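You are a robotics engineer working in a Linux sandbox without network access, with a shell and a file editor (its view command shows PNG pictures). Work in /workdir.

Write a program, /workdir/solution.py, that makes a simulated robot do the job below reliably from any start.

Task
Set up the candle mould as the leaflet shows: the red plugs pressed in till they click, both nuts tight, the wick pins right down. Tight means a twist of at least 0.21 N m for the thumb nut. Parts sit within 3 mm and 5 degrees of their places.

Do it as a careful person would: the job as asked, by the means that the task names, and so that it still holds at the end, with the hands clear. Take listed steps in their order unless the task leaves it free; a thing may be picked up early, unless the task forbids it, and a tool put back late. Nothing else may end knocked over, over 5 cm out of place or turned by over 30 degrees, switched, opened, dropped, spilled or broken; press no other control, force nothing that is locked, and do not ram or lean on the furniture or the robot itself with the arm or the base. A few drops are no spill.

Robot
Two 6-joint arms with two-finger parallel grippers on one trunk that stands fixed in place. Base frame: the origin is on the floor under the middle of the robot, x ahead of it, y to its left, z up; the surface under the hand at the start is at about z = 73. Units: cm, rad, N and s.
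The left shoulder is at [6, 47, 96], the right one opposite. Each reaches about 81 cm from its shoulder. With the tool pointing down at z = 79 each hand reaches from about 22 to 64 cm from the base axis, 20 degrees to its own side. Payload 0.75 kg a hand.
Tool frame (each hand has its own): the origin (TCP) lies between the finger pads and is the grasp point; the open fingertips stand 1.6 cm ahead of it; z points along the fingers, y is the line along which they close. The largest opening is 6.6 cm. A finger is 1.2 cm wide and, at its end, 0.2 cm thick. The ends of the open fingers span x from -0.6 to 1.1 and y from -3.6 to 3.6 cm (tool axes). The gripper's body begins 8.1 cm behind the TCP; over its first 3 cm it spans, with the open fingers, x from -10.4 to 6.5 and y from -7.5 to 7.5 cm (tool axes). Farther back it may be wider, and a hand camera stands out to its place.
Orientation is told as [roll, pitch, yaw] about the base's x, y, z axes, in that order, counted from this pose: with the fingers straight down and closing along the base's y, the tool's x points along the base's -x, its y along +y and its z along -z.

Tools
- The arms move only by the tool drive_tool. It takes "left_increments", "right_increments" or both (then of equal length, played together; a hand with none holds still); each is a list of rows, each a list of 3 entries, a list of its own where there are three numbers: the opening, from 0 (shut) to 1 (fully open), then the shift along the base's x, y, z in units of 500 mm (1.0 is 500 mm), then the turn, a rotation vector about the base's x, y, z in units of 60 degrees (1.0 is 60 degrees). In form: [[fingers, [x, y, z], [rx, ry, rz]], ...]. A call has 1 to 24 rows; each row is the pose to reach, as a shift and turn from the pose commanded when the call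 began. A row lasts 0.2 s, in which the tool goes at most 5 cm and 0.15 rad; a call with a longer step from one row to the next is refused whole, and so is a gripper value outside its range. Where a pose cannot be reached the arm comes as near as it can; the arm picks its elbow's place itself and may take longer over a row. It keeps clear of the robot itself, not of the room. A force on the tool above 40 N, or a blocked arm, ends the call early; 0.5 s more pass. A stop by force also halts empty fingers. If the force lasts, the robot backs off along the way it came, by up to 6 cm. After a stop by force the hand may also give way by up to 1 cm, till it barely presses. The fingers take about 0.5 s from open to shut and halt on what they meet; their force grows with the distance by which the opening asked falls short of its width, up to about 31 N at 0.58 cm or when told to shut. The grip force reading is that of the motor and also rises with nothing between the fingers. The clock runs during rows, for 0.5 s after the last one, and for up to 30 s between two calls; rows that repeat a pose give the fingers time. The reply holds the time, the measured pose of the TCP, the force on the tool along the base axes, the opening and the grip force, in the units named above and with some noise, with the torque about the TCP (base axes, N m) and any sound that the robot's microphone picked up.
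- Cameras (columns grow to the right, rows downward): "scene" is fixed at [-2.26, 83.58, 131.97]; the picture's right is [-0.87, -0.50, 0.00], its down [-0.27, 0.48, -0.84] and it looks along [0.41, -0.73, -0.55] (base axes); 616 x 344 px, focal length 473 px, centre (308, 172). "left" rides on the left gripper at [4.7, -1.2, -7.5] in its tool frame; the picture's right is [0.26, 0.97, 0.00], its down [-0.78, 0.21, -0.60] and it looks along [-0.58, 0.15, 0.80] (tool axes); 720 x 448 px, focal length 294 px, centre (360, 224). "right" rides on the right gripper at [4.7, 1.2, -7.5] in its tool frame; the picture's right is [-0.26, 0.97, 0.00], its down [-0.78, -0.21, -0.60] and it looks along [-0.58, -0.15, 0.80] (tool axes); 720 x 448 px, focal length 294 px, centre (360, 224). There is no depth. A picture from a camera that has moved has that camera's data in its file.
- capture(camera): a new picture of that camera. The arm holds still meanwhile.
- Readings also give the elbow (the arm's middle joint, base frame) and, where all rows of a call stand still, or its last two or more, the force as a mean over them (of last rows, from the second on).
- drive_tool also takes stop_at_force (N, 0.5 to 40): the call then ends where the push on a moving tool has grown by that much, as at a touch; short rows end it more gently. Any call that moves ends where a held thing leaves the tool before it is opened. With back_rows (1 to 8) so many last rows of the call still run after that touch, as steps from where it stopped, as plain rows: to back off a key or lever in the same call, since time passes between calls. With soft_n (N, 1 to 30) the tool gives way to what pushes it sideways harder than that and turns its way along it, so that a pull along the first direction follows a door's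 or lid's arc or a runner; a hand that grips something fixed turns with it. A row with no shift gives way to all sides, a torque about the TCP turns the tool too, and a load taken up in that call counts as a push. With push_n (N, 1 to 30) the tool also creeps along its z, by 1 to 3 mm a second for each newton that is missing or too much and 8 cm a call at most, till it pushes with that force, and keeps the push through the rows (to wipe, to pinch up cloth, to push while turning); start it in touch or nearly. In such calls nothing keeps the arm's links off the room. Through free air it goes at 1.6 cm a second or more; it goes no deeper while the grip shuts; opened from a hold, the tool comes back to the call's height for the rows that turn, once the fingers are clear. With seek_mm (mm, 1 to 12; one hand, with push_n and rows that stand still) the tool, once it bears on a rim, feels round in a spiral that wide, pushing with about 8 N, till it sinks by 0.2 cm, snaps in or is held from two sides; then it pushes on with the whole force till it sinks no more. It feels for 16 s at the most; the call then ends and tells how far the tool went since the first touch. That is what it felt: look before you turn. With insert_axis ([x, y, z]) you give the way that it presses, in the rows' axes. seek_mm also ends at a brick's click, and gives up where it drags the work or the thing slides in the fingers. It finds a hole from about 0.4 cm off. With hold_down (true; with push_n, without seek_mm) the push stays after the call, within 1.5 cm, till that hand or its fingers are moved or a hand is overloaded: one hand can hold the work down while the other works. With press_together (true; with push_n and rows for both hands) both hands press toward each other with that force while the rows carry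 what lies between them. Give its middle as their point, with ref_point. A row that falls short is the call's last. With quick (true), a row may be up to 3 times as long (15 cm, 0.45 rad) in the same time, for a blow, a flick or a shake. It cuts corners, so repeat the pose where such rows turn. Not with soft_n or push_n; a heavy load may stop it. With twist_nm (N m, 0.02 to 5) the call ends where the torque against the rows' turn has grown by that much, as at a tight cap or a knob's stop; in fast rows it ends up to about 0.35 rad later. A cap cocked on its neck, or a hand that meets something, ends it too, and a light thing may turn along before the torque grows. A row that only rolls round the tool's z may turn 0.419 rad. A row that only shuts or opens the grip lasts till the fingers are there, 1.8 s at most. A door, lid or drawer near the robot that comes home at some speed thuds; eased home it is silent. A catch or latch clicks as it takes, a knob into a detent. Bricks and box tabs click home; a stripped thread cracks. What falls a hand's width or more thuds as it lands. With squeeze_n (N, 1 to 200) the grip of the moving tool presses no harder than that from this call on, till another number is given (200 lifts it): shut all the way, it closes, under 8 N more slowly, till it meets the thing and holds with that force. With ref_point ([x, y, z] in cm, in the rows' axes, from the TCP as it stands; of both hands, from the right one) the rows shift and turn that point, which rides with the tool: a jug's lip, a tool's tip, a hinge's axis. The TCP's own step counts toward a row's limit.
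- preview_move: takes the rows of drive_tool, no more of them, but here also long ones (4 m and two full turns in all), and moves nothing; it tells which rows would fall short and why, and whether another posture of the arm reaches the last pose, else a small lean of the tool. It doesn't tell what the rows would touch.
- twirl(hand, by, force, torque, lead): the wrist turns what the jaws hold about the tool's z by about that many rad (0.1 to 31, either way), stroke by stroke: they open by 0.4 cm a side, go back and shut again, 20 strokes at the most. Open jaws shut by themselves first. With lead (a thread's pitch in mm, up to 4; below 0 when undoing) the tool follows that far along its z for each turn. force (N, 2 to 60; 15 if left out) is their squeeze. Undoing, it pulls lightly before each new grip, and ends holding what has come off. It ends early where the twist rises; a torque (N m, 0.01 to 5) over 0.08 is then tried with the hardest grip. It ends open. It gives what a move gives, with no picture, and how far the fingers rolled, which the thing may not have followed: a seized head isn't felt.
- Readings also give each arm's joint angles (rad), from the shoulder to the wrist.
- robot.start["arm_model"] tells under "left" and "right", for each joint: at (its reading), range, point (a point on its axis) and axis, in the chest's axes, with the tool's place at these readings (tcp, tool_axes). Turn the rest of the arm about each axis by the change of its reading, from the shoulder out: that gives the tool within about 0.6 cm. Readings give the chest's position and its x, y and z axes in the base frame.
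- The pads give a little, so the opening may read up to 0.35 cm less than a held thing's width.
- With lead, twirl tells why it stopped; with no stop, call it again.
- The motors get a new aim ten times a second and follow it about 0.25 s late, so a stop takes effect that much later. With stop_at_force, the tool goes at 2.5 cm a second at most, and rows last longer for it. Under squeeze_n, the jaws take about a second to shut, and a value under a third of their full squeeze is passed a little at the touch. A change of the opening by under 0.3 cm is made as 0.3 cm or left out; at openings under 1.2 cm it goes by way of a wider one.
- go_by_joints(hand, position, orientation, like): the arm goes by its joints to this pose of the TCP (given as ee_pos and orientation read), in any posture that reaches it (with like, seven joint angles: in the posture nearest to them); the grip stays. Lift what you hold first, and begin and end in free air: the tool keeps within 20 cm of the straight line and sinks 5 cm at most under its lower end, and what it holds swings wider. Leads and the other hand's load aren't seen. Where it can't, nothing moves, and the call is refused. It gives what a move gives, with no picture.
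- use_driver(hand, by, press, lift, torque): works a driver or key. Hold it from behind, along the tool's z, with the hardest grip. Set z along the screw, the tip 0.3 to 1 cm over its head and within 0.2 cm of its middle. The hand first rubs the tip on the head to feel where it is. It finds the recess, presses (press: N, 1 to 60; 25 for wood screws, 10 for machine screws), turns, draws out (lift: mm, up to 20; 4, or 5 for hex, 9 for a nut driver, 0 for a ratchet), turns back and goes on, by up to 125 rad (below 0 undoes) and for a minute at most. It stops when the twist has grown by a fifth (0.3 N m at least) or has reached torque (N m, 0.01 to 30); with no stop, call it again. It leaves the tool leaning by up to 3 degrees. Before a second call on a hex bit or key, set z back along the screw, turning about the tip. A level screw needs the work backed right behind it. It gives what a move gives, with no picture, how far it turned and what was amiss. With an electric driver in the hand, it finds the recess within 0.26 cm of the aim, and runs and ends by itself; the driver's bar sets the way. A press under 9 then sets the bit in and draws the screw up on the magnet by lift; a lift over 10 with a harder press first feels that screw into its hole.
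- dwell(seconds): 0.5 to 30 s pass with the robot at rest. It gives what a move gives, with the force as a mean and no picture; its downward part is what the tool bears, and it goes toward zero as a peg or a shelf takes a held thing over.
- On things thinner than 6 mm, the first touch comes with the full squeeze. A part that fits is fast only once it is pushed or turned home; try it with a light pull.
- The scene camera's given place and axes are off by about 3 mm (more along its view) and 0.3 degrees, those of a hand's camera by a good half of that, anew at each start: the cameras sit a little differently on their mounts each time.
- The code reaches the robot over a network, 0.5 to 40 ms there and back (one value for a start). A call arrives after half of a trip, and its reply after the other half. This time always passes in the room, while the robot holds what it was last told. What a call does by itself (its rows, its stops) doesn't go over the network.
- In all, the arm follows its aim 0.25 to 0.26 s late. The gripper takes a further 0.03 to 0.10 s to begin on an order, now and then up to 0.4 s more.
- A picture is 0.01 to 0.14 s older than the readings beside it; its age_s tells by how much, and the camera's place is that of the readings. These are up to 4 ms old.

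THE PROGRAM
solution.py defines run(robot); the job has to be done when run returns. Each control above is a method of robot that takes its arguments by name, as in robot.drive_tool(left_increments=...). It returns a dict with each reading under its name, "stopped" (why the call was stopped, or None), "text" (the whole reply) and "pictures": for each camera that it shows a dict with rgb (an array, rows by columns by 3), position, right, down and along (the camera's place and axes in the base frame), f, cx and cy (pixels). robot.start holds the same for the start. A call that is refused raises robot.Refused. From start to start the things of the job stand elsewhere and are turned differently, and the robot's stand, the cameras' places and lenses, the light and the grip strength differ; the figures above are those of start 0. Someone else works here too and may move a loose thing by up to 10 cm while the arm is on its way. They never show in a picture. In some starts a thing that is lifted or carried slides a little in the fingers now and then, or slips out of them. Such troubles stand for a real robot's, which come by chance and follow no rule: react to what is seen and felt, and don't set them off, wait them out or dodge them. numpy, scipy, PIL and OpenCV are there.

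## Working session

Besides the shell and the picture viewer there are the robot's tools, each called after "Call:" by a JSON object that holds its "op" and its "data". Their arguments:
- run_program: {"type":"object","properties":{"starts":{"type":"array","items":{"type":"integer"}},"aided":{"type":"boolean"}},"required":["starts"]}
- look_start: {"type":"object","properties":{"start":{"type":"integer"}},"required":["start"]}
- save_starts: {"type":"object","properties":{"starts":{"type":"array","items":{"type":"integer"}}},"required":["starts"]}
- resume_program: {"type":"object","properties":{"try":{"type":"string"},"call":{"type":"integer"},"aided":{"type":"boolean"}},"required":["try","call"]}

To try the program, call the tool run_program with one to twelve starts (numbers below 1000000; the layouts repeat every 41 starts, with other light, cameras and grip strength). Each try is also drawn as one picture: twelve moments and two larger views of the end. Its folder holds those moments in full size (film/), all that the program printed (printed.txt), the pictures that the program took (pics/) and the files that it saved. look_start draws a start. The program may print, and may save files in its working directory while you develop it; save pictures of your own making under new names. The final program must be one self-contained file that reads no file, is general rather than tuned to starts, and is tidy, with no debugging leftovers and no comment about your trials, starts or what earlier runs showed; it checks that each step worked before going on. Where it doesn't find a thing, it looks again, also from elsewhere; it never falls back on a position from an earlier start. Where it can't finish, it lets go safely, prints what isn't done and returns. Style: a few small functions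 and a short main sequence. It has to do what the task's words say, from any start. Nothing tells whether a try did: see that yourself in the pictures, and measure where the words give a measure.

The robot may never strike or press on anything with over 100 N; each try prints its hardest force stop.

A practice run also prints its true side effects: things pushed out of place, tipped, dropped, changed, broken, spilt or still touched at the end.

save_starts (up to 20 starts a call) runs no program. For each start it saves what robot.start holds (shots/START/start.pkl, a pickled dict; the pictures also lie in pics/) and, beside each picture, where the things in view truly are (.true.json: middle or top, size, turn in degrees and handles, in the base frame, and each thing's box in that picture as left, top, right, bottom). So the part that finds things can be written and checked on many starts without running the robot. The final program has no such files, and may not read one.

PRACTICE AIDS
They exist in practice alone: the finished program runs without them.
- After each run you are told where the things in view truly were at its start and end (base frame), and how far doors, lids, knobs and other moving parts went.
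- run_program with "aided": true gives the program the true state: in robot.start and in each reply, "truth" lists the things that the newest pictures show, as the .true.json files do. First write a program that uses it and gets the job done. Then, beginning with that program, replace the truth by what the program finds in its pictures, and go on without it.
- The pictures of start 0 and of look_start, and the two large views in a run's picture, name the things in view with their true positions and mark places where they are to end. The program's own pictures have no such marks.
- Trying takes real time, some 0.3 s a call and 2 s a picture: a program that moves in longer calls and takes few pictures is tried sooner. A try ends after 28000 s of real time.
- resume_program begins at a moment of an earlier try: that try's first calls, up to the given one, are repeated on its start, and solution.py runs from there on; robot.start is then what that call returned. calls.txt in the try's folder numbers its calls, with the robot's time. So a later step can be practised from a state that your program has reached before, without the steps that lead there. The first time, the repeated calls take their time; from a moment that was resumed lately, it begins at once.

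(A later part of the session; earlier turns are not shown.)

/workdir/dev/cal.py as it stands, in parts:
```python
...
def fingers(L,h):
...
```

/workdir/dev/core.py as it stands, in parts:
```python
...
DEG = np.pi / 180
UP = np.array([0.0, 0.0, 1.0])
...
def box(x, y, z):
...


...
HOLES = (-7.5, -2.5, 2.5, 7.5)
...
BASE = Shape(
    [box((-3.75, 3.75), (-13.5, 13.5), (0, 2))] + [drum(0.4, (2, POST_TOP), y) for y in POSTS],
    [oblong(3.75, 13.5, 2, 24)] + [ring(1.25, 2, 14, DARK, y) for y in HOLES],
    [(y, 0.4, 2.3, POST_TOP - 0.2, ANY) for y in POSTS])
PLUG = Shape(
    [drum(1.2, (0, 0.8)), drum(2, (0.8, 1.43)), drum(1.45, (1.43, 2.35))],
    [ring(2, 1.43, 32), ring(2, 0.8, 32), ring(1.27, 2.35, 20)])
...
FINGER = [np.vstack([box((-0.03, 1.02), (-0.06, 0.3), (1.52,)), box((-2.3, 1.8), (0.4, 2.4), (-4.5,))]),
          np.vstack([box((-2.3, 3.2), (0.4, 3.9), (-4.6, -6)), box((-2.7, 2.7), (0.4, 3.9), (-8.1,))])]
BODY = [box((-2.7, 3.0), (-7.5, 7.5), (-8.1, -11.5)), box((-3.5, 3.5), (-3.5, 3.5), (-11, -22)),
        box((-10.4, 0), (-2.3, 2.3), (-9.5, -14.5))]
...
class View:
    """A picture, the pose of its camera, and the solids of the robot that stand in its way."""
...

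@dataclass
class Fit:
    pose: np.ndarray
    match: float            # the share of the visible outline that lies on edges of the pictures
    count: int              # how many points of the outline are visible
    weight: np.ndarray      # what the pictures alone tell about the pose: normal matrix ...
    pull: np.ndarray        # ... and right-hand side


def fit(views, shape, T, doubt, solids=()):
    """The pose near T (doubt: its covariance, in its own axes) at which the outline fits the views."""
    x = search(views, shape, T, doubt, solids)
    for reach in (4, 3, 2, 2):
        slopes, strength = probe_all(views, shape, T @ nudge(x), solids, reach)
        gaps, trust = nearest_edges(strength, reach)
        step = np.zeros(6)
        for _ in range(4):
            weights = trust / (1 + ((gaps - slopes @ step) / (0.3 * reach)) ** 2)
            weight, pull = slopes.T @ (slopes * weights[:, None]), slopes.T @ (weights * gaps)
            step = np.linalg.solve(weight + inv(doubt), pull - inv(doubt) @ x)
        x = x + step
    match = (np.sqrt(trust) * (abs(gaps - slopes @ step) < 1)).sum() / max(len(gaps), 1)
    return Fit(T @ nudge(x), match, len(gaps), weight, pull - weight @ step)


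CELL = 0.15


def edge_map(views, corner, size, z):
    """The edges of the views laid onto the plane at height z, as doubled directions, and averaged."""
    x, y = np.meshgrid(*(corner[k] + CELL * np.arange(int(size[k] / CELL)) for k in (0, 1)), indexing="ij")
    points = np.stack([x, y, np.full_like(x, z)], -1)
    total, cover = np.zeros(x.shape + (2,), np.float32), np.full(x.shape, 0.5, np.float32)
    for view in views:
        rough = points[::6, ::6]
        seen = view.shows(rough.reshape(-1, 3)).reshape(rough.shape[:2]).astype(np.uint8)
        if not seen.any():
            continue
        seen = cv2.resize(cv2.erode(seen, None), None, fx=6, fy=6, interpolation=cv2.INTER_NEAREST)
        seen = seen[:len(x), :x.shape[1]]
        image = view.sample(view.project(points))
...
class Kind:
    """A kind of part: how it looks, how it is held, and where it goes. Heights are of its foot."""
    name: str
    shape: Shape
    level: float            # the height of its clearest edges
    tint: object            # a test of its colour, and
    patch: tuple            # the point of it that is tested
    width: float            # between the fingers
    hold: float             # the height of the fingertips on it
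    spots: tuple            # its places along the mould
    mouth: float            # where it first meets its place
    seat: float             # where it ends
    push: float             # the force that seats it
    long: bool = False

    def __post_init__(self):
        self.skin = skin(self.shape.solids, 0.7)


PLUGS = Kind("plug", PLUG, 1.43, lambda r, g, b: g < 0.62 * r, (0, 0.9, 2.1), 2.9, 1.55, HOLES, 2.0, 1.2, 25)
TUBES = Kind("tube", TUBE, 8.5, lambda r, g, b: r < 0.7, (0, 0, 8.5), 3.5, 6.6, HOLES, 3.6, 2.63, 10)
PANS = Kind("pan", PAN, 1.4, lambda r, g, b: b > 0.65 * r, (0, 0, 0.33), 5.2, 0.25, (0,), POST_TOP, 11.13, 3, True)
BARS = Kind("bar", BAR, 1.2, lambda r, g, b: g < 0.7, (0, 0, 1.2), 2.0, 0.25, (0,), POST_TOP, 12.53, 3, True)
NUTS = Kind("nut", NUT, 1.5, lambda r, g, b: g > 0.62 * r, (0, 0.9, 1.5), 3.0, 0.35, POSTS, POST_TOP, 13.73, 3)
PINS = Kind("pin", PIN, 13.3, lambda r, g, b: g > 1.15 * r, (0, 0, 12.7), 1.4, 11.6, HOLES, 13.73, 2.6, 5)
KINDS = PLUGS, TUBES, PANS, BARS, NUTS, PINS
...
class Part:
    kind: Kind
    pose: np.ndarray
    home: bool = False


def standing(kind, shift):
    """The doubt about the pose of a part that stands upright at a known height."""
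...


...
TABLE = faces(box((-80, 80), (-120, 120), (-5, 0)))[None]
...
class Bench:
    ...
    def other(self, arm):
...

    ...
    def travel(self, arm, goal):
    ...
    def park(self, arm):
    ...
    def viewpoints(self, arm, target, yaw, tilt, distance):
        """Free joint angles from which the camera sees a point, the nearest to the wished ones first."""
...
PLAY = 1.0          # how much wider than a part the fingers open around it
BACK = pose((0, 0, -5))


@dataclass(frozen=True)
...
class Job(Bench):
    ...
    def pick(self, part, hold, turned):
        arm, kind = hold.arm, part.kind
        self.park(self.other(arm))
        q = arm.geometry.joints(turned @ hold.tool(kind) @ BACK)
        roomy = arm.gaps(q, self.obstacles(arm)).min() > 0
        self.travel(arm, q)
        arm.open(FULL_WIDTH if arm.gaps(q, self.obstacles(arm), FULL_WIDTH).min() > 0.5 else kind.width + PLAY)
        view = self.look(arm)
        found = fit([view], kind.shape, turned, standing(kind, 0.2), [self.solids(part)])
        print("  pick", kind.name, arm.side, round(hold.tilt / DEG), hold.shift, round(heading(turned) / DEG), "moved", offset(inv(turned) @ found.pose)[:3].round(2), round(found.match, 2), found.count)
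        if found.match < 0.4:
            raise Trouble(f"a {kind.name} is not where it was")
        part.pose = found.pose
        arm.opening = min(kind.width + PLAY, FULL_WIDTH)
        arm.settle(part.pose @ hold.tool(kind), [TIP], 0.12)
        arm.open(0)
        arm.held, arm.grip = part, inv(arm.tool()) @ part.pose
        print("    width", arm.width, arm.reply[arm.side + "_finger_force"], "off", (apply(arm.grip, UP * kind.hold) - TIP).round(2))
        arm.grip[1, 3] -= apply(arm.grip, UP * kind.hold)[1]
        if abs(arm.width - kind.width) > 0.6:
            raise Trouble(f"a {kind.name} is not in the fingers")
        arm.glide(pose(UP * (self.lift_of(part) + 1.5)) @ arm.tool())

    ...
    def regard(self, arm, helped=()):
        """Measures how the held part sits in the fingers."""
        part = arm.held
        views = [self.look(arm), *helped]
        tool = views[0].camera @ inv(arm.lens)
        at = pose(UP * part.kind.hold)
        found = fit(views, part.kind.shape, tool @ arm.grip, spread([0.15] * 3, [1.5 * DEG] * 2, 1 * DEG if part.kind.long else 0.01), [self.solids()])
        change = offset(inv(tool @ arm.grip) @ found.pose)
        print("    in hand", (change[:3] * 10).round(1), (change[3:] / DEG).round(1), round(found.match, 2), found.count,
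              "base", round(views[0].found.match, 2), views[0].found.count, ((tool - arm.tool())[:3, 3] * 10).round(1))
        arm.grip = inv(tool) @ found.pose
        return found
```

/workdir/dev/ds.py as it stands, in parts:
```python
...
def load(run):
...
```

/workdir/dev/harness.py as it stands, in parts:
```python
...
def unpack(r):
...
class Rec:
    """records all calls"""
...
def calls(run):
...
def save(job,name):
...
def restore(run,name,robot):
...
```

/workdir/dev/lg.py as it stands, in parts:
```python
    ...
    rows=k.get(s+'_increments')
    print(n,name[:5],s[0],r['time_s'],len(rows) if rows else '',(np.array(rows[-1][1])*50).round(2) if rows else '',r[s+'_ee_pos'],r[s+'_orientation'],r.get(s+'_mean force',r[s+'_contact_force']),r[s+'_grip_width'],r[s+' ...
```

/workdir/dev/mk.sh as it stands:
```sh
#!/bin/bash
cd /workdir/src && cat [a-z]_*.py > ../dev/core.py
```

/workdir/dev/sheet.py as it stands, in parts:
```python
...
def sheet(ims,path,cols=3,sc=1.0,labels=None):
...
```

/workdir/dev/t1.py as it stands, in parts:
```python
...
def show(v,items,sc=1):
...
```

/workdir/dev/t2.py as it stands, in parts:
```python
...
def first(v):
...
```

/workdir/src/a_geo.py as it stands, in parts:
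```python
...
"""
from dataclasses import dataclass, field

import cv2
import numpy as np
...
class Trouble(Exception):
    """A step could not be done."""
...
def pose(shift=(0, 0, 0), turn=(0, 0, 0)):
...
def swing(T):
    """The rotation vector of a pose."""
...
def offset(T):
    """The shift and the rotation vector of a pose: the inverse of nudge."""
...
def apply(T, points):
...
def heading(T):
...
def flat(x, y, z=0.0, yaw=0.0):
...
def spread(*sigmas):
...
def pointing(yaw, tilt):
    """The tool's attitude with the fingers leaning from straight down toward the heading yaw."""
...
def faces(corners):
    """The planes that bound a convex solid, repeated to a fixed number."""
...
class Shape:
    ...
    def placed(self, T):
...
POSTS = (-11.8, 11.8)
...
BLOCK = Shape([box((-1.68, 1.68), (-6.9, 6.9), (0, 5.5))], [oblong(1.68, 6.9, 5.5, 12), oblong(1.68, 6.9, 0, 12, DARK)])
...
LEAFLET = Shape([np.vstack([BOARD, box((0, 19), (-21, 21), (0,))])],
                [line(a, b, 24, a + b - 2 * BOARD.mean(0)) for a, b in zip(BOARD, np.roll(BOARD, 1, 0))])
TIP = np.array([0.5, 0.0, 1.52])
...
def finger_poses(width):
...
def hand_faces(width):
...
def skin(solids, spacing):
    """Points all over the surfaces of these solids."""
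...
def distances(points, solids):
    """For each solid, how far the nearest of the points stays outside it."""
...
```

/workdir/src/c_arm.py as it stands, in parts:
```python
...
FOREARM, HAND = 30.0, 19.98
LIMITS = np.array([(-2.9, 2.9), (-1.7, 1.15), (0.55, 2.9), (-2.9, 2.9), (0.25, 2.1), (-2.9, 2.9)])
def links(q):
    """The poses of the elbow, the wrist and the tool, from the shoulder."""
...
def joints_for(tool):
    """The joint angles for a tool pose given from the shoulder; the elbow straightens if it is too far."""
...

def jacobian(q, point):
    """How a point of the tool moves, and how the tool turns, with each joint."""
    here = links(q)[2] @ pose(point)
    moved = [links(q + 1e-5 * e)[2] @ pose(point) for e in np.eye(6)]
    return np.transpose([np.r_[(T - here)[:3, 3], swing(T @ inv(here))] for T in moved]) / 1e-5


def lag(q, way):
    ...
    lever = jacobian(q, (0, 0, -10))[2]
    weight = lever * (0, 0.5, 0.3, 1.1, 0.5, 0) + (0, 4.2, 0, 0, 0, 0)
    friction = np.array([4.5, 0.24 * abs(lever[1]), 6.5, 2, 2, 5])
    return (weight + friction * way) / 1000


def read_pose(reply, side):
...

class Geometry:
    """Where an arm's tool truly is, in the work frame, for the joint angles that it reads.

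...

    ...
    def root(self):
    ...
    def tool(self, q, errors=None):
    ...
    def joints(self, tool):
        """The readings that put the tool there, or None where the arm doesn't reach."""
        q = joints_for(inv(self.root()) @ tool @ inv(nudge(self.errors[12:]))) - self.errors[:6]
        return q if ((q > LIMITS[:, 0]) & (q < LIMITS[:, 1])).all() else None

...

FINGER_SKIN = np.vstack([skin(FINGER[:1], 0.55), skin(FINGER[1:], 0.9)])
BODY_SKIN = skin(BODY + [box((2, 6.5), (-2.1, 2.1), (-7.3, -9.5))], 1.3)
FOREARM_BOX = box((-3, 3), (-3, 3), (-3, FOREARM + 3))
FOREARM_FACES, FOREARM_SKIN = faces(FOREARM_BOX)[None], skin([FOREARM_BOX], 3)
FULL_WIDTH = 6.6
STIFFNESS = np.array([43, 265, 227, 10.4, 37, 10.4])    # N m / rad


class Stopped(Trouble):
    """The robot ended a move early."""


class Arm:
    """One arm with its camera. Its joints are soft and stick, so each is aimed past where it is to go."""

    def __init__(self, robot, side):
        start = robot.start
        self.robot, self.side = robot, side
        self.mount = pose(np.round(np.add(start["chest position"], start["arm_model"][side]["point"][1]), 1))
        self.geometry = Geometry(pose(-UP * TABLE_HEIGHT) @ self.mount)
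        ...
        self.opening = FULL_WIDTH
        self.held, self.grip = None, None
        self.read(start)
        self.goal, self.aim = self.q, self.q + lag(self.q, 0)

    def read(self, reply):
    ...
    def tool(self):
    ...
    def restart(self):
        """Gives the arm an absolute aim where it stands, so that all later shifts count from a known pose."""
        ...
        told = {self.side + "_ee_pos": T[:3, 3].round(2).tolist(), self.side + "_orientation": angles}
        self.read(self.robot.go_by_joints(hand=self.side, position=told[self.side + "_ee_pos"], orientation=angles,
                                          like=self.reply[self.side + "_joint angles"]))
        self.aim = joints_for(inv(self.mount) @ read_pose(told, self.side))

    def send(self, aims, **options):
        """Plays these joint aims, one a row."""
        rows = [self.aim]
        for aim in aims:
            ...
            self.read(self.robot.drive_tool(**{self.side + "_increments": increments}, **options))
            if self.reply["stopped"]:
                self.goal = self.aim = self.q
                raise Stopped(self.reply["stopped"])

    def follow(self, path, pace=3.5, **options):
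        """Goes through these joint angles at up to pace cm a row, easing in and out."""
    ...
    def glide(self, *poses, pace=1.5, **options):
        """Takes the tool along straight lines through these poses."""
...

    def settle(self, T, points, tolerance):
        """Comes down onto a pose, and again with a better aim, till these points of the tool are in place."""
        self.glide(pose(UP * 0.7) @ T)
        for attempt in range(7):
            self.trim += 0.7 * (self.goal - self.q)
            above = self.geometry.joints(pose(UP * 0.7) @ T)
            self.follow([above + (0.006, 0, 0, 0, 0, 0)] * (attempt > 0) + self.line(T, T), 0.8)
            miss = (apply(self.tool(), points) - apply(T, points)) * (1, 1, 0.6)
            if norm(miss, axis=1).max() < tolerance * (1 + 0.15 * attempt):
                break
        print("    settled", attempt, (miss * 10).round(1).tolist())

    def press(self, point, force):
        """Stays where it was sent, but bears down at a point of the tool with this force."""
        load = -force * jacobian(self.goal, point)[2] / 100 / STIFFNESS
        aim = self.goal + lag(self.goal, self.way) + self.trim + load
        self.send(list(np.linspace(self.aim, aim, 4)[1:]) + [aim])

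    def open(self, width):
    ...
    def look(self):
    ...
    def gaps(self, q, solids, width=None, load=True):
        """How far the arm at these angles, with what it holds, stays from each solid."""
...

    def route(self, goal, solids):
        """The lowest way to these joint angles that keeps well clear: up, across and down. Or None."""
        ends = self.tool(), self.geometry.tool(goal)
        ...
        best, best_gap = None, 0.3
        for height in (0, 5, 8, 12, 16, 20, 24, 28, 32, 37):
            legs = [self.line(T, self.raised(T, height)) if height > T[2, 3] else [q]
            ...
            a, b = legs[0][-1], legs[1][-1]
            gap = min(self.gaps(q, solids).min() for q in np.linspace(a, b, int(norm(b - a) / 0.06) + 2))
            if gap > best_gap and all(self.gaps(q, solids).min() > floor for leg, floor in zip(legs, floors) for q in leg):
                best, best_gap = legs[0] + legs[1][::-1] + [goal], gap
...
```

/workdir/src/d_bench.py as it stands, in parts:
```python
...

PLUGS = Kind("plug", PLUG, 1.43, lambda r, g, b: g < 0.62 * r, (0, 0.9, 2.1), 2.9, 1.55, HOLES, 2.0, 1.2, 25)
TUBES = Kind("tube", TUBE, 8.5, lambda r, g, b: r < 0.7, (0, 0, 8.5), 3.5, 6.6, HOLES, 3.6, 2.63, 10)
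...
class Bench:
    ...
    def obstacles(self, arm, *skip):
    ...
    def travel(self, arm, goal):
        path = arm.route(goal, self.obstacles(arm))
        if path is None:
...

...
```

```bash
cd /workdir/dev; cat > t7.py <<'E'
from t1 import *
from harness import *
class R: pass
j=restore('011_start8','hover',R())
L=calls('011_start8')
a=j.arms[0]
ims=[]
for n in (62,67):
    r=unpack(L[n][2]); a.read(L[n-1][2]); v=View(r['pictures']['left'],a.tool()@a.lens,hand_faces(a.width)@a.lens)
    g=a.grip.copy(); 
    g[1,3]-=apply(g,UP*1.55)[1]
    res=[]
    for sx in (.95,1,1.05,1.1):
      for sy in (.7,.75,.8,.85,.9):
        S=np.diag([sx,sy,1,1]); T=a.tool()@g@S
        f=fit([v],PLUG,T,spread([.1,.03,.1],[1.5*DEG]*2,.01),[BASE.faces]); res.append((f.match,sx,sy,f))
    res.sort(key=lambda r:-r[0])
    for m,sx,sy,f in res[:5]: print(round(m,2),sx,sy,f.count,offset(inv(a.tool()@g@np.diag([sx,sy,1,1]))@f.pose))
    ims.append(show(v,[(PLUG,res[0][3].pose)],5)[250:1150,1350:2250])
sheet(ims[:4],'../v/b.png',2,0.8)
E
python3 t7.py
```

```text
0.78 1.05 0.75 51 [-0.03  0.01 -0.1  -0.02  0.02 -0.  ]
0.7 1.1 0.75 49 [ 0.04  0.   -0.   -0.01  0.    0.  ]
0.69 1 0.75 51 [-0.13  0.01  0.03 -0.01 -0.   -0.  ]
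0.65 1 0.7 52 [-0.2   0.01  0.12  0.01  0.   -0.  ]
0.6 0.95 0.7 52 [-0.27  0.    0.12  0.   -0.02  0.  ]
0.79 1.05 0.75 51 [-0.03  0.01 -0.1  -0.02  0.02  0.  ]
0.74 1 0.75 51 [-0.12  0.01  0.03 -0.01 -0.01 -0.  ]
0.71 1.1 0.75 49 [ 0.03  0.    0.03 -0.01 -0.   -0.  ]
0.61 1 0.7 52 [-0.19  0.01  0.12  0.01  0.   -0.  ]
0.59 1.1 0.8 47 [ 0.08 -0.   -0.03 -0.02 -0.    0.  ]
```

View /workdir/v/b.png

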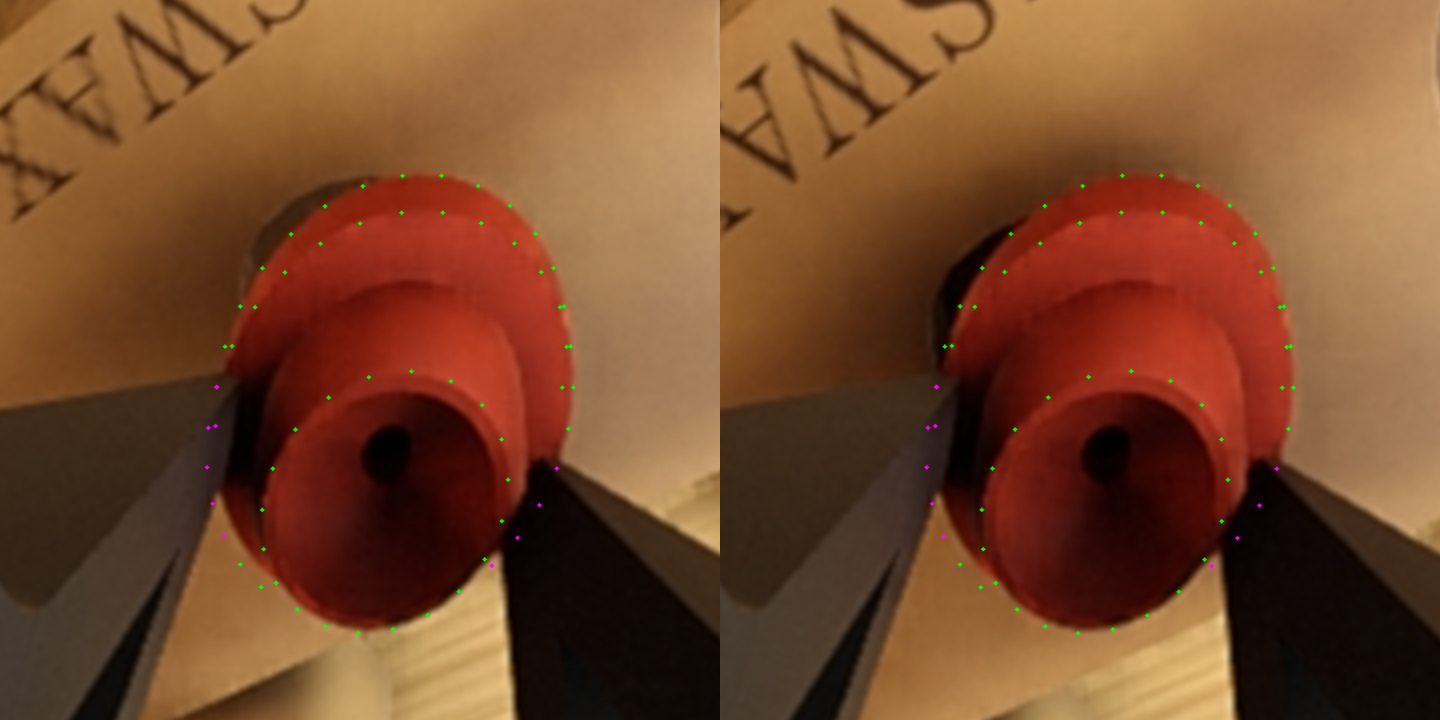

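```bash
cd /workdir/src; python3 - <<'E'
import re
s=open('c_arm.py').read()
s=s.replace('''def jacobian(q, point):''','''FINGER_SKIN = np.vstack([skin(FINGER[:1], 0.55), skin(FINGER[1:], 0.9)])
BODY_SKIN = skin(BODY + [box((2, 6.5), (-2.1, 2.1), (-7.3, -9.5))], 1.3)
FOREARM_BOX = box((-3, 3), (-3, 3), (-3, FOREARM + 3))
FOREARM_FACES, FOREARM_SKIN = faces(FOREARM_BOX)[None], skin([FOREARM_BOX], 3)
FULL_WIDTH = 6.6
HAND_SKIN = np.vstack([BODY_SKIN[::3]] + [apply(T, FINGER_SKIN[::3]) for T in finger_poses(FULL_WIDTH)])
STIFFNESS = np.array([43, 265, 227, 10.4, 37, 10.4])    # N m / rad
SLACK = np.array([0.006, 0.0, 0.010, 0.004, 0.008, 0.004])     # a joint's move that surely breaks its friction


def allowed(q):
    """Whether the joints are within their limits and the hand is clear of the robot's stand."""
    if (q < LIMITS[:, 0]).any() or (q > LIMITS[:, 1]).any():
        return False
    x, _, z = apply(links(q)[2], HAND_SKIN).T
    return not ((x < 12.4) & (z < -12.7)).any()


def jacobian(q, point):''')
i=s.index('FINGER_SKIN = np.vstack', s.index('class Geometry')); k=s.index('class Stopped')
s=s[:i]+s[k:]
s=s.replace("return q if ((q > LIMITS[:, 0]) & (q < LIMITS[:, 1])).all() else None","return q if allowed(q) else None")
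s=s.replace("friction = np.array([4.5, 0.24 * abs(lever[1]), 6.5, 2, 2, 5])","friction = np.array([4.5, 0.24 * abs(lever[1]), 7, 2, 2.5, 4])")
s=s.replace('''            if self.reply["stopped"]:
                self.goal = self.aim = self.q
                raise Stopped(self.reply["stopped"])
''','''            self.heard += self.reply["text"].partition("heard:")[2].split("\\n")[0]
            if self.reply["stopped"] or "out of reach" in self.reply["text"]:
                print("    STOP", [l for l in self.reply["text"].split("\\n") if not l.startswith(("left_", "right_", "time", "chest"))])  #D
                why = self.reply["stopped"] or f"out of the {self.side} arm's reach"
                self.restart()
                raise Stopped(why)
''')
s=s.replace('''        self.aim = joints_for(inv(self.mount) @ read_pose(told, self.side))
''','''        self.goal, self.aim = self.q, joints_for(inv(self.mount) @ read_pose(told, self.side))
''')
s=s.replace('''        self.held, self.grip = None, None
''','''        self.held, self.grip = None, None
        self.heard = ""
''')
i=s.index('    def settle'); k=s.index('    def press')
s=s[:i]+'''    def settle(self, T, points, tolerance):
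        """Comes down onto a pose, and again with a better aim, till these points of the tool are in place."""
        self.glide(pose(UP * 0.7) @ T)
        above, goal = self.goal, self.geometry.joints(T)
        if goal is None:
            raise Trouble(f"out of the {self.side} arm's reach")
        run_up = goal + np.where(above < goal, -1, 1) * np.maximum(abs(above - goal), SLACK)
        for attempt in range(6):
            self.trim += (0.8 if attempt == 1 else 0.5) * (self.goal - self.q) * (attempt > 0)
            self.follow([run_up, goal], 0.8)
            miss = (apply(self.tool(), points) - apply(T, points)) * (1, 1, 0.5)
            print("      ", (miss * 10).round(1).tolist())  #D
            if norm(miss, axis=1).max() < tolerance * (1 + 0.15 * attempt):
                break

'''+s[k:]
s=s.replace('''    def route(self, goal, solids):
        """The lowest way to these joint angles that keeps well clear: up, across and down. Or None."""''','''    def route(self, goal, solids, lowest):
        """The lowest way to these joint angles that keeps well clear: up, across and down. Or None."""''')
s=s.replace("for height in (0, 5, 8, 12, 16, 20, 24, 28, 32, 37):","for height in np.arange(lowest, 40, 4):")
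s=s.replace('''            gap = min(self.gaps(q, solids).min() for q in np.linspace(a, b, int(norm(b - a) / 0.06) + 2))
''','''            across = np.linspace(a, b, int(norm(b - a) / 0.04) + 2)
            gap = min(self.gaps(q, solids).min() if allowed(q) else 0 for q in across)
''')
open('c_arm.py','w').write(s)
s=open('d_bench.py').read()
s=s.replace("path = arm.route(goal, self.obstacles(arm))","path = arm.route(goal, self.obstacles(arm), 4 if arm.held else 13)")
s=s.replace("(0, 0.9, 2.1), 2.9, 1.55, HOLES, 2.0, 1.2, 25)","(0, 0.9, 2.1), 4.0, 1.05, HOLES, 2.0, 1.2, 29)")
open('d_bench.py','w').write(s)
E
grep -n "print" *.py | grep -v '#D'; cat ../dev/fake.py; cat ../stats.py
```

```text
d_bench.py:134:            print(arm.side, "tips", offset(tips.pose)[:3].round(2), round(tips.match, 2), "base", offset(best.pose).round(2), round(best.match, 2), best.count)
d_bench.py:173:        print("leaflet", offset(leaflet.pose).round(2), round(leaflet.match, 2), "block", offset(block.pose).round(2), round(block.match, 2))
d_bench.py:190:                print("  found", kind.name, f.pose[:2, 3].round(2), round(f.match, 2), f.count)
f_job.py:30:        print("  pick", kind.name, arm.side, round(hold.tilt / DEG), hold.shift, round(heading(turned) / DEG), "moved", offset(inv(turned) @ found.pose)[:3].round(2), round(found.match, 2), found.count)
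f_job.py:38:        print("    width", arm.width, arm.reply[arm.side + "_finger_force"], "off", (apply(arm.grip, UP * kind.hold) - TIP).round(2))
f_job.py:64:        print("    in hand", (change[:3] * 10).round(1), (change[3:] / DEG).round(1), round(found.match, 2), found.count,
from core import *
import pickle
s=pickle.load(open('../shots/5/start.pkl','rb'))
class R: start=s
import time
b=Bench(R); print(len(FINGER_SKIN),len(BODY_SKIN),len(FOREARM_SKIN))
for B in ((50,0),(55,-10),(40,5),(50,-15),(50,10)):
  for a in b.arms:
    side=np.sign(a.mount[1,3]); a.geometry.shoulder=pose((-B[0],-B[1],-73))@a.mount; a.q=joints_for(pose((23, -4 * side, 8)) @ pointing(-0.2 * side, 0))
  for a in b.arms:
    side=np.sign(a.mount[1,3]); q0=a.q; t=time.time(); o=[]
    for x,y,yaw,tilt in SURVEY:
        q=next(b.viewpoints(a,np.array([x,y*side,0]),yaw*side*DEG,tilt*DEG,35),None)
        if q is None: o.append('-'); continue
        p=a.route(q,b.obstacles(a)); a.q=q; T=a.tool(); o.append('%s z%d t%d'%(p and len(p),T[2,3],np.arccos(-T[2,2])/DEG))
    a.q=q0; print(B,a.side,o,'%.1f'%(time.time()-t))
import pickle,json,numpy as np
names=set()
for i in range(43):
    s=pickle.load(open(f'shots/{i}/start.pkl','rb'))
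    t=json.load(open(f'shots/{i}/pics/000_scene.true.json'))['things']
    d={}
    for x in t:
        names.add((x['name'],tuple(x.get('size',[]))))
        d.setdefault(x['name'],[]).append(x)
    f=lambda n,y=False:' '.join('(%.0f,%.0f%s)'%(x['centre'][0],x['centre'][1],(',%d'%x['yaw'] if y else '')) for x in d.get(n,[]))
    sh=s['arm_model']['left']['point'][1]; 
    z=d['rubber plug'][0]['foot_top_z'][0]
    print(i,'z',z,'sh',sh,s['arm_model']['right']['point'][1][1],s['chest position'],'L',np.round(s['left_ee_pos']),'R',np.round(s['right_ee_pos']))
    print('   pan',f('pouring pan',1),'bar',f('wick bar',1),'tube',f('mould tube'),'pin',f('wick pin'),'plug',f('rubber plug'),'nut',f('thumb nut'))
print(names)
```

```bash
cd /workdir/src; sed -i -E 's/^( +print\(.*)$/\1  #D/; s/  #D  #D/  #D/' d_bench.py; python3 - <<'E'
s=open('c_arm.py').read()
s=s.replace('''        self.read(self.robot.go_by_joints(hand=self.side, position=told[self.side + "_ee_pos"], orientation=angles,
                                          like=self.reply[self.side + "_joint angles"]))
        self.goal, self.aim = self.q, joints_for(inv(self.mount) @ read_pose(told, self.side))
''','''        try:
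            self.read(self.robot.go_by_joints(hand=self.side, position=told[self.side + "_ee_pos"], orientation=angles,
                                              like=self.reply[self.side + "_joint angles"]))
            self.goal, self.aim = self.q, joints_for(inv(self.mount) @ read_pose(told, self.side))
        except self.robot.Refused:
            self.goal = self.aim = self.q
''')
open('c_arm.py','w').write(s)
s=open('e_plan.py').read()
s=s[:s.index('@dataclass\nclass Carry')]
s+='''@dataclass
class Carry:
    """A part, the way it is held, and its poses where it is taken and where it is left."""
    cost: float
    part: Part
    hold: Hold
    start: np.ndarray
    end: np.ndarray


def cheapest(part, starts, ends):
    """The best carry between two tables of stances, or None."""
    carries = [Carry(starts[h][0] + ends[h][0], part, h, starts[h][1], ends[h][1]) for h in starts if h in ends]
    return min(carries, key=lambda c: c.cost, default=None)


def on_mould(T):
    return T[2, 3] > 0.9


def way_out(kind, T):
    """How far a part at T has to rise to come free."""
    return (kind.mouth if on_mould(T) else 5.5 * (kind is PINS)) - T[2, 3]


class Planner(Bench):
    """Chooses the next carry: to a part's place, on the way there, or out of the way."""

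    def stances(self, kind, T, *skip, extra=()):
        return stances(self.arms, kind, T, way_out(kind, T), np.vstack([TABLE, self.solids(*skip), *extra]))

    def loose(self, *kinds):
        parts = [p for p in self.parts if p.kind in kinds and not p.home]
        return sorted(parts, key=lambda p: distances(p.pose[None, :3, 3], BASE.faces[:1])[0])

    def open_spots(self, kind):
        """The places still to be filled, beginning at the end away from the parts."""
        filled = [p.pose[1, 3] for p in self.parts if p.kind is kind and p.home]
        side = np.sign(sum(p.pose[1, 3] for p in self.parts if p.kind is kind and not on_mould(p.pose)))
        return sorted((y for y in kind.spots if all(abs(y - f) > 1 for f in filled)), key=lambda y: y * side)

    def stations(self, part, near):
        """Free places where a part can wait, the nearest to a point first."""
        if part.kind is PINS:
            taken = [p.pose[1, 3] for p in self.parts if p.kind is PINS and on_mould(p.pose)]
            places = [flat(0, y, PINS.seat) for y in HOLES if all(abs(y - t) > 1 for t in taken)]
        else:
            solids = self.solids(part)
            places = [flat(x, y) for x in np.arange(-28, 9, 2.0) for y in np.arange(-40, 41, 2.0)
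                      if (abs(y) > 21 or x < -8) and (self.free_table @ (x, y, 1)).max() < 0.5]
            places = (T for T in sorted(places, key=lambda T: norm(T[:2, 3] - near))
                      if distances(apply(T, part.kind.skin), solids).min() > 2)
        tried = [part.pose]
        for T in places:
            if len(tried) < 14 and all(norm((T - U)[:2, 3]) > 3.5 for U in tried):
                tried.append(T)
                yield T

    def shelve(self, part, near, suits):
        """A carry that takes a part to a station; suits tells what the next step from there would cost."""
        starts, best, lowest = self.stances(part.kind, part.pose, part), None, np.inf
        for T in self.stations(part, near) if starts else ():
            carry = cheapest(part, starts, self.stances(part.kind, T, part))
            cost = carry.cost + suits(T) if carry else np.inf
            if cost < lowest:
                best, lowest = carry, cost
            if lowest < 2 * EASY:
                break
        return best

    def onward(self, part, T, ends):
        carry = cheapest(part, self.stances(part.kind, T, part), ends)
        return carry.cost if carry else np.inf

    def make_room(self, kind, T, *skip):
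        """A carry that takes away a loose part which keeps the hands from a part at T."""
        def gap(part):
            return distances(T[None, :3, 3], part.kind.shape.placed(part.pose)).min()

        near = sorted((p for p in self.loose(*KINDS[:-1]) if p not in skip and gap(p) < 14), key=gap)
        for blocker in near:
            if self.stances(kind, T, blocker, *skip) or self.stances(kind, T, *near[:near.index(blocker) + 1], *skip):
                away = blocker.pose[:2, 3] + 12 * (blocker.pose - T)[:2, 3] / norm((blocker.pose - T)[:2, 3])
                carry = self.shelve(blocker, away, lambda U: 0 if self.stances(
                    kind, T, *near, *skip, extra=[blocker.kind.shape.placed(U)]) else np.inf)
                if carry:
                    return carry
        return None

    def toward(self, kind, y):
        """The next carry toward filling this place."""
        seat, loose = flat(0, y, kind.seat), self.loose(kind)
        ends = self.stances(kind, seat)
        middle = (self.arms[0].geometry.root() + self.arms[1].geometry.root())[:2, 3] / 2 + (29, 0)
        direct = []
        for part in loose:
            direct.append(cheapest(part, self.stances(kind, part.pose, part), self.stances(kind, seat, part) if not ends else ends))
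            if direct[-1] and direct[-1].cost < (np.inf if part.waiting else EASY):
                return direct[-1]
        best = min(filter(None, direct), key=lambda c: c.cost, default=None)
        if best and best.cost < HARD:
            return best
        options = chain((self.shelve(p, middle, lambda T: self.onward(p, T, ends)) for p in loose if ends), [best],
                        (self.make_room(kind, T, *skip) for T, *skip in ([(p.pose, p) for p in loose] if ends else [(seat,)])))
        carry = next(filter(None, options), None)
        if carry is None:
            raise Trouble(f"no way to bring a {kind.name} to its place")
        return carry

    def rescue(self, kinds):
        """A carry for a part of these kinds that the growing mould would shut in, or None."""
        for part in self.loose(*kinds):
            earlier = KINDS[:KINDS.index(part.kind)]
            mould = [k.shape.placed(flat(0, y, k.seat)) for k in earlier for y in k.spots]

            def later(T):
                table = self.stances(part.kind, T, part, *self.loose(*earlier), extra=mould)
                return min((cost for cost, _ in table.values()), default=np.inf)

            if not part.waiting and later(part.pose) > HARD:
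                carry = self.shelve(part, (-12, part.pose[1, 3]), later)
                if carry:
                    return carry
        return None
'''
s=s.replace("BACK = pose((0, 0, -5))\n","BACK = pose((0, 0, -5))\nEASY, HARD = 1.5, 2.6     # costs of a carry\n")
open('e_plan.py','w').write(s)
s=open('a_geo.py').read()
s=s.replace("from dataclasses import dataclass, field\n","from dataclasses import dataclass\nfrom itertools import chain\n")
open('a_geo.py','w').write(s)
s=open('d_bench.py').read()
s=s.replace("    home: bool = False\n","    home: bool = False          # seated in its place\n    waiting: bool = False       # set down on its way there\n")
open('d_bench.py','w').write(s)
E
cat > f_job.py <<'E'


# ---------------------------------------------------------------- handling

SPIRAL = [(0, 0), (0, 0), (0.12, 0), (-0.12, 0), (0, 0.12), (0, -0.12), (0.17, 0.17), (-0.17, -0.17), (0.17, -0.17), (-0.17, 0.17)]


class Lost(Trouble):
    """A part is not where it was thought to be."""


class Hands(Planner):
    def pick(self, carry):
        part, arm, kind = carry.part, carry.hold.arm, carry.part.kind
        self.park(self.other(arm))
        arm.opening = min(arm.opening, kind.width + PLAY)
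        self.travel(arm, arm.geometry.joints(carry.start @ carry.hold.tool(kind) @ BACK))
        found = fit([self.look(arm)], kind.shape, carry.start, standing(kind, 0.2), [self.solids(part)])
        print("  pick", kind.name, carry.start[:3, 3].round(1), arm.side, "tilt", round(carry.hold.tilt / DEG), carry.hold.shift, "hd", round(heading(carry.start) / DEG), "moved", offset(inv(carry.start) @ found.pose)[:3].round(2), round(found.match, 2), found.count, "to", carry.end[:3, 3].round(1), "hd", round(heading(carry.end) / DEG), "cost", round(carry.cost, 1), "t", arm.reply["time_s"])  #D
        if found.match < 0.4:
            raise Lost(f"a {kind.name} is not where it was")
        part.pose = found.pose
        arm.opening = min(kind.width + PLAY, FULL_WIDTH)
        arm.settle(part.pose @ carry.hold.tool(kind), [TIP], 0.15)
        arm.open(0)
        arm.held, arm.grip = part, inv(arm.tool()) @ part.pose
        print("    width", arm.width, arm.reply[arm.side + "_finger_force"], "off", (apply(arm.grip, UP * kind.hold) - TIP).round(2))  #D
        arm.grip[1, 3] -= apply(arm.grip, UP * kind.hold)[1]
        arm.glide(pose(UP * (way_out(kind, part.pose) + 1.5)) @ arm.tool())

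    def bring(self, arm, T):
        self.travel(arm, arm.geometry.joints(T @ inv(arm.grip)))

    def let_go(self, arm):
        part, arm.held = arm.held, None
        part.pose = arm.tool() @ arm.grip
        arm.open(part.kind.width + PLAY)
        arm.glide(arm.tool() @ BACK)

    def regard(self, arm, helped=()):
        """Measures how the held part sits in the fingers."""
        kind = arm.held.kind
        views = [self.look(arm), *helped]
        tool = views[0].camera @ inv(arm.lens)
        narrow = min(1, (arm.width + 0.4) / kind.width) if kind is PLUGS else 1
        squash = np.diag([narrow ** -0.22, narrow, 1, 1])
        doubt = spread([0.12, 0.04, 0.12], [1 * DEG, 1.5 * DEG], 0.01) if not kind.long else spread([0.04, 0.12, 0.12], [1.0 * DEG] * 3)
        at = pose(UP * kind.hold)
        lever = np.eye(6)
        lever[0, 4], lever[1, 3] = -kind.hold, kind.hold
        found = fit(views, kind.shape, tool @ arm.grip @ squash, lever @ doubt @ lever.T, [self.solids()])
        found.pose = found.pose @ inv(squash)
        change = offset(inv(tool @ arm.grip) @ found.pose)
        print("    in hand", (change[:3] * 10).round(1), (change[3:] / DEG).round(1), round(found.match, 2), found.count, "base", round(views[0].found.match, 2), views[0].found.count, ((tool - arm.tool())[:3, 3] * 10).round(1))  #D
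        if found.match > 0.5:
            u, _, vt = np.linalg.svd(found.pose[:3, :3])
            found.pose[:3, :3] = u @ vt
            arm.grip = inv(tool) @ found.pose
        return found

    def helper_view(self, arm, target):
        """A view of a point from the other arm's camera; none if that can't get there."""
        helper = self.other(arm)
        outward = np.arctan2(*(target - helper.geometry.root()[:3, 3])[1::-1])
        q = next(self.viewpoints(helper, target, outward, 45 * DEG, 24), None)
        if q is None:
            return []
        self.travel(helper, q)
        return [self.look(helper)]

    def report(self, arm, tag, T):  #D
        P = arm.tool() @ arm.grip  #D
        print("     ", tag, (P[:3, 3] - T[:3, 3] * (1, 1, 0)).round(2), (swing(inv(T) @ P) / DEG).round(1), arm.reply.get(arm.side + "_mean force", arm.reply[arm.side + "_contact_force"]), arm.width, arm.heard)  #D

    def insert(self, arm, T):
        """Lowers the held part into its place at T and presses it home."""
        kind = arm.held.kind
        feet = [(0, y, 0) for y in POSTS] if kind.long else [(0, 0, 0)]

        def at(z, x=0, y=0):
            return pose((x, y, z - T[2, 3])) @ T @ inv(arm.grip)

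        self.bring(arm, at(kind.mouth + 1.2) @ arm.grip)
        for x, y in SPIRAL:
            self.regard(arm, self.helper_view(arm, T[:3, 3] * (1, 1, 0) + UP * kind.mouth) if kind is PINS else ())
            arm.settle(at(kind.mouth + 0.3, x, y), apply(arm.grip, feet), kind.care)
            arm.glide(at(kind.mouth - 0.7, x, y), pace=0.35)
            self.report(arm, "probe", T)  #D
            if apply(arm.tool() @ arm.grip, feet)[:, 2].max() < kind.mouth - 0.3:
                break
            arm.glide(at(kind.mouth + 1))
        else:
            raise Trouble(f"a {kind.name} does not go into its place")
        arm.heard = ""
        arm.glide(at(kind.seat), pace=1.2)
        self.report(arm, "down", T)  #D
        for share in (0.3, 0.6, 1):  #D
            arm.press(arm.grip[:3, 3], kind.push * share)  #D
            self.report(arm, share, T)  #D
        arm.press(arm.grip[:3, 3], 0)

    def set_down(self, arm, T):
        self.bring(arm, pose(UP * 1.5) @ T)
        self.regard(arm)
        arm.settle(pose(UP * 0.2) @ T @ inv(arm.grip), [TIP], 0.2)
        arm.glide(pose(-UP * 0.2) @ T @ inv(arm.grip), pace=0.4)

    def check(self, arm, part, T):
        found = fit([self.look(arm)], part.kind.shape, T, spread([0.15, 0.15, 0.2], [1.5 * DEG] * 2, 0.01), [self.solids(part)])
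        print("    check", (offset(inv(T) @ found.pose)[:3] * 10).round(1), (offset(inv(T) @ found.pose)[3:] / DEG).round(1), round(found.match, 2), found.count)  #D
        part.pose = T

    def move(self, carry):
        arm = carry.hold.arm
        self.pick(carry)
        (self.insert if on_mould(carry.end) else self.set_down)(arm, carry.end)
        self.let_go(arm)
        self.check(arm, carry.part, carry.end)


class Job(Hands):
    def fill(self, kind, y):
        for _ in range(6):
            carry = self.toward(kind, y)
            self.move(carry)
            carry.part.waiting = True
            if carry.part.kind is kind and norm(carry.end[:3, 3] - (0, y, kind.seat)) < 0.1:
                carry.part.home = True
                return
        raise Trouble(f"a {kind.name} is not in its place")

    def step(self, kind):
        if kind in (TUBES, PANS):
            while carry := self.rescue((BARS, NUTS)):
                self.move(carry)
                carry.part.waiting = True
        for y in self.open_spots(kind):
            self.fill(kind, y)
E
python3 - <<'E'
s=open('d_bench.py').read()
s=s.replace("    push: float             # the force that seats it\n","    push: float             # the force that seats it\n    care: float             # how near it has to be aimed\n")
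s=s.replace("2.0, 1.2, 29)","2.0, 1.2, 29, 0.13)").replace("3.6, 2.63, 10)","3.6, 2.63, 10, 0.1)").replace("11.13, 3, True)","11.13, 3, 0.06, True)").replace("12.53, 3, True)","12.53, 3, 0.05, True)").replace("13.73, 3)","13.73, 3, 0.05)").replace("13.73, 2.6, 5)","13.73, 2.6, 5, 0.05)")
s=s.replace('''        path = arm.route(goal, self.obstacles(arm), 4 if arm.held else 13)
''','''        path = None if goal is None else arm.route(goal, self.obstacles(arm), 4 if arm.held else 13)
''')
open('d_bench.py','w').write(s)
E
../dev/mk.sh; cd ../dev; cat > plan.py <<'E'
"""offline planner test on all layouts"""
from core import *
import pickle,json,sys,time
def world(i,seed=0):
    s=pickle.load(open(f'../shots/{i}/start.pkl','rb'))
    class R: start=s
    j=Job(R); t=json.load(open(f'../shots/{i}/pics/000_scene.true.json'))['things']
    seen={}
    for c in ('scene','left','right'):
        for x in json.load(open(f'../shots/{i}/pics/000_{c}.true.json'))['things']: seen[x['name'],tuple(x['centre'])]=x
    t=list(seen.values())
    pins=[x['centre'] for x in t if x['name']=='wick pin']; bx=pins[0][0]-8; by=max(p[1] for p in pins)+19.4
    by=round(by/5)*5
    rng=np.random.default_rng(seed+i)
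    for a in j.arms:
        side=np.sign(a.mount[1,3]); a.geometry.shoulder=pose((-bx,-by,-73))@a.mount; a.geometry.errors[:6]=rng.normal(0,1.8*DEG,6)*(seed>0)
        a.q=joints_for(pose((23, -4 * side, 8)) @ pointing(-0.2 * side, 0))
    j.fixtures=np.vstack([BASE.faces,BLOCK.placed(flat(8,-24.5)),LEAFLET.placed(flat(11.5,1))])
    K={'rubber plug':PLUGS,'mould tube':TUBES,'pouring pan':PANS,'wick bar':BARS,'thumb nut':NUTS}
    for x in t:
        if x['name'] in K:
            k=K[x['name']]; j.parts.append(Part(k,flat(x['centre'][0]-bx,x['centre'][1]-by,0,(x['yaw']-90)*DEG*k.long)))
    for n in range(4): j.parts.append(Part(PINS,flat(8,-19.4-3.4*n,.5)))
    for k in KINDS:
        while len([p for p in j.parts if p.kind is k])<len(k.spots):
            n=len(j.parts); j.parts.append(Part(k,flat(-5-(n-14)*5,(-38 if k is TUBES else 40)))); print('   (made up',k.name,')')
    j.free_table=ConvexHull([p.pose[:2,3] for p in j.parts]).equations
    return j,(round(bx),by)
def go(i,seed=0):
    j,b=world(i,seed); log=[]; t0=time.time()
    def at(a,T): a.q=a.goal=a.geometry.joints(T)
    def trav(a,q,what):
        if q is None: log.append('!NOIK'+what); return
        p=a.route(q,j.obstacles(a),4 if a.held else 13)
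        if p is None: log.append('!NOROUTE'+what)
        a.q=a.goal=q
    def move(c):
        a=c.hold.arm; k=c.part.kind; o=j.other(a); side=np.sign(o.mount[1,3]); rest=joints_for(pose((23,-4*side,8))@pointing(-.2*side,0))
        if abs(o.q-rest).max()>.05: trav(o,rest,'park')
        G=c.hold.tool(k); a.width=min(a.width,k.width+PLAY); trav(a,a.geometry.joints(c.start@G@BACK),'pick'); a.held=c.part; a.grip=inv(G); a.width=k.width
        at(a,pose(UP*(way_out(k,c.start)+1.5))@c.start@G); trav(a,a.geometry.joints(pose(UP*(way_out(k,c.end)+1.3))@c.end@G),'bring')
        if k is PINS:
            target=c.end[:3,3]*(1,1,0)+UP*k.mouth; q=next(j.viewpoints(o,target,np.arctan2(*(target-o.geometry.root()[:3,3])[1::-1]),45*DEG,24),None); trav(o,q,'helper')
        a.held=None; a.width=k.width+PLAY; c.part.pose=c.end; at(a,c.end@G@BACK)
        log.append('%s%s%d%s(%.1f)'%(k.name[:2],a.side[0].upper(),round(c.hold.tilt/DEG),'' if on_mould(c.end) else '->%d,%d'%tuple(c.end[:2,3]),c.cost))
    j.move=move
    try:
        for k in KINDS: j.step(k)
    except Trouble as e: log.append('FAIL '+str(e))
    print(i,b,'%.0fs'%(time.time()-t0),' '.join(log),flush=True)
if __name__=='__main__':
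    for i in eval(sys.argv[1]): go(i,int(sys.argv[2]) if len(sys.argv)>2 else 0)
E
export OMP_NUM_THREADS=1 OPENBLAS_NUM_THREADS=1; timeout 500 python3 plan.py "[0,5,8,12]"
```

```text
   (made up tube )
0 (50, 10) 16s plL28(0.8) plL10(0.3) plL0(1.2) plL28(1.6) baL0->-10,6(1.8) tuL10(0.7) tuR50(1.5) tuR35(1.2) tuR50(1.3) paL10(0.1) baL42(1.2) nuL28(0.7) nuL0(0.0) piR35(1.3) piL28(0.5) piR66(1.8) piR50(1.3) piR35(1.0)
5 (50, 0) 22s tuL20->-14,24(0.4) plL35(1.1) plL28(1.4) plL35(2.0) plL35(2.4) baL10->-10,8(0.0) tuR42(1.0) tuL20(0.7) tuR20(0.4) tuR66->-4,-22(3.2) tuR10(0.4) paL35(0.5) baL35(0.8) nuL10->-16,0(0.0) nuR10(0.0) FAIL no way to bring a nut to its place
8 (45, 0) 10s plL28(0.9) plL20(0.7) plL10(0.5) plL28(2.1) tuL28(0.6) tuR20(0.4) tuR10(0.2) tuR0(0.2) paR20(0.2) baR42(1.0) nuL42(0.9) FAIL no way to bring a nut to its place
12 (55, -5) 16s plL10->-12,16(0.0) plR35(1.0) plL0->-12,16(0.0) plR35(1.7) plL42(2.6) plL0->-18,18(0.0) plR35(0.8) baR0->-10,-6(0.0) tuR35(1.0) tuR35(0.8) tuR20(0.4) tuR66(2.3) paR35(0.7) baR42(1.4) nuR20(0.1) nuL35(0.5) piR42(1.3) piR42(0.9) piR35(0.6) piR28(0.3)
```

```bash
cd /workdir; cat > solution.py <<'E'
import sys; sys.path.insert(0,'/workdir/dev')
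from core import *
from harness import *
def run(robot):
    r=Rec(robot); j=restore('011_start8','explored',r)
    for a in j.arms: a.heard=''
    for k in KINDS[:4]:
        j.step(k); save(j,k.name)
E
```

```text
(no output)
```

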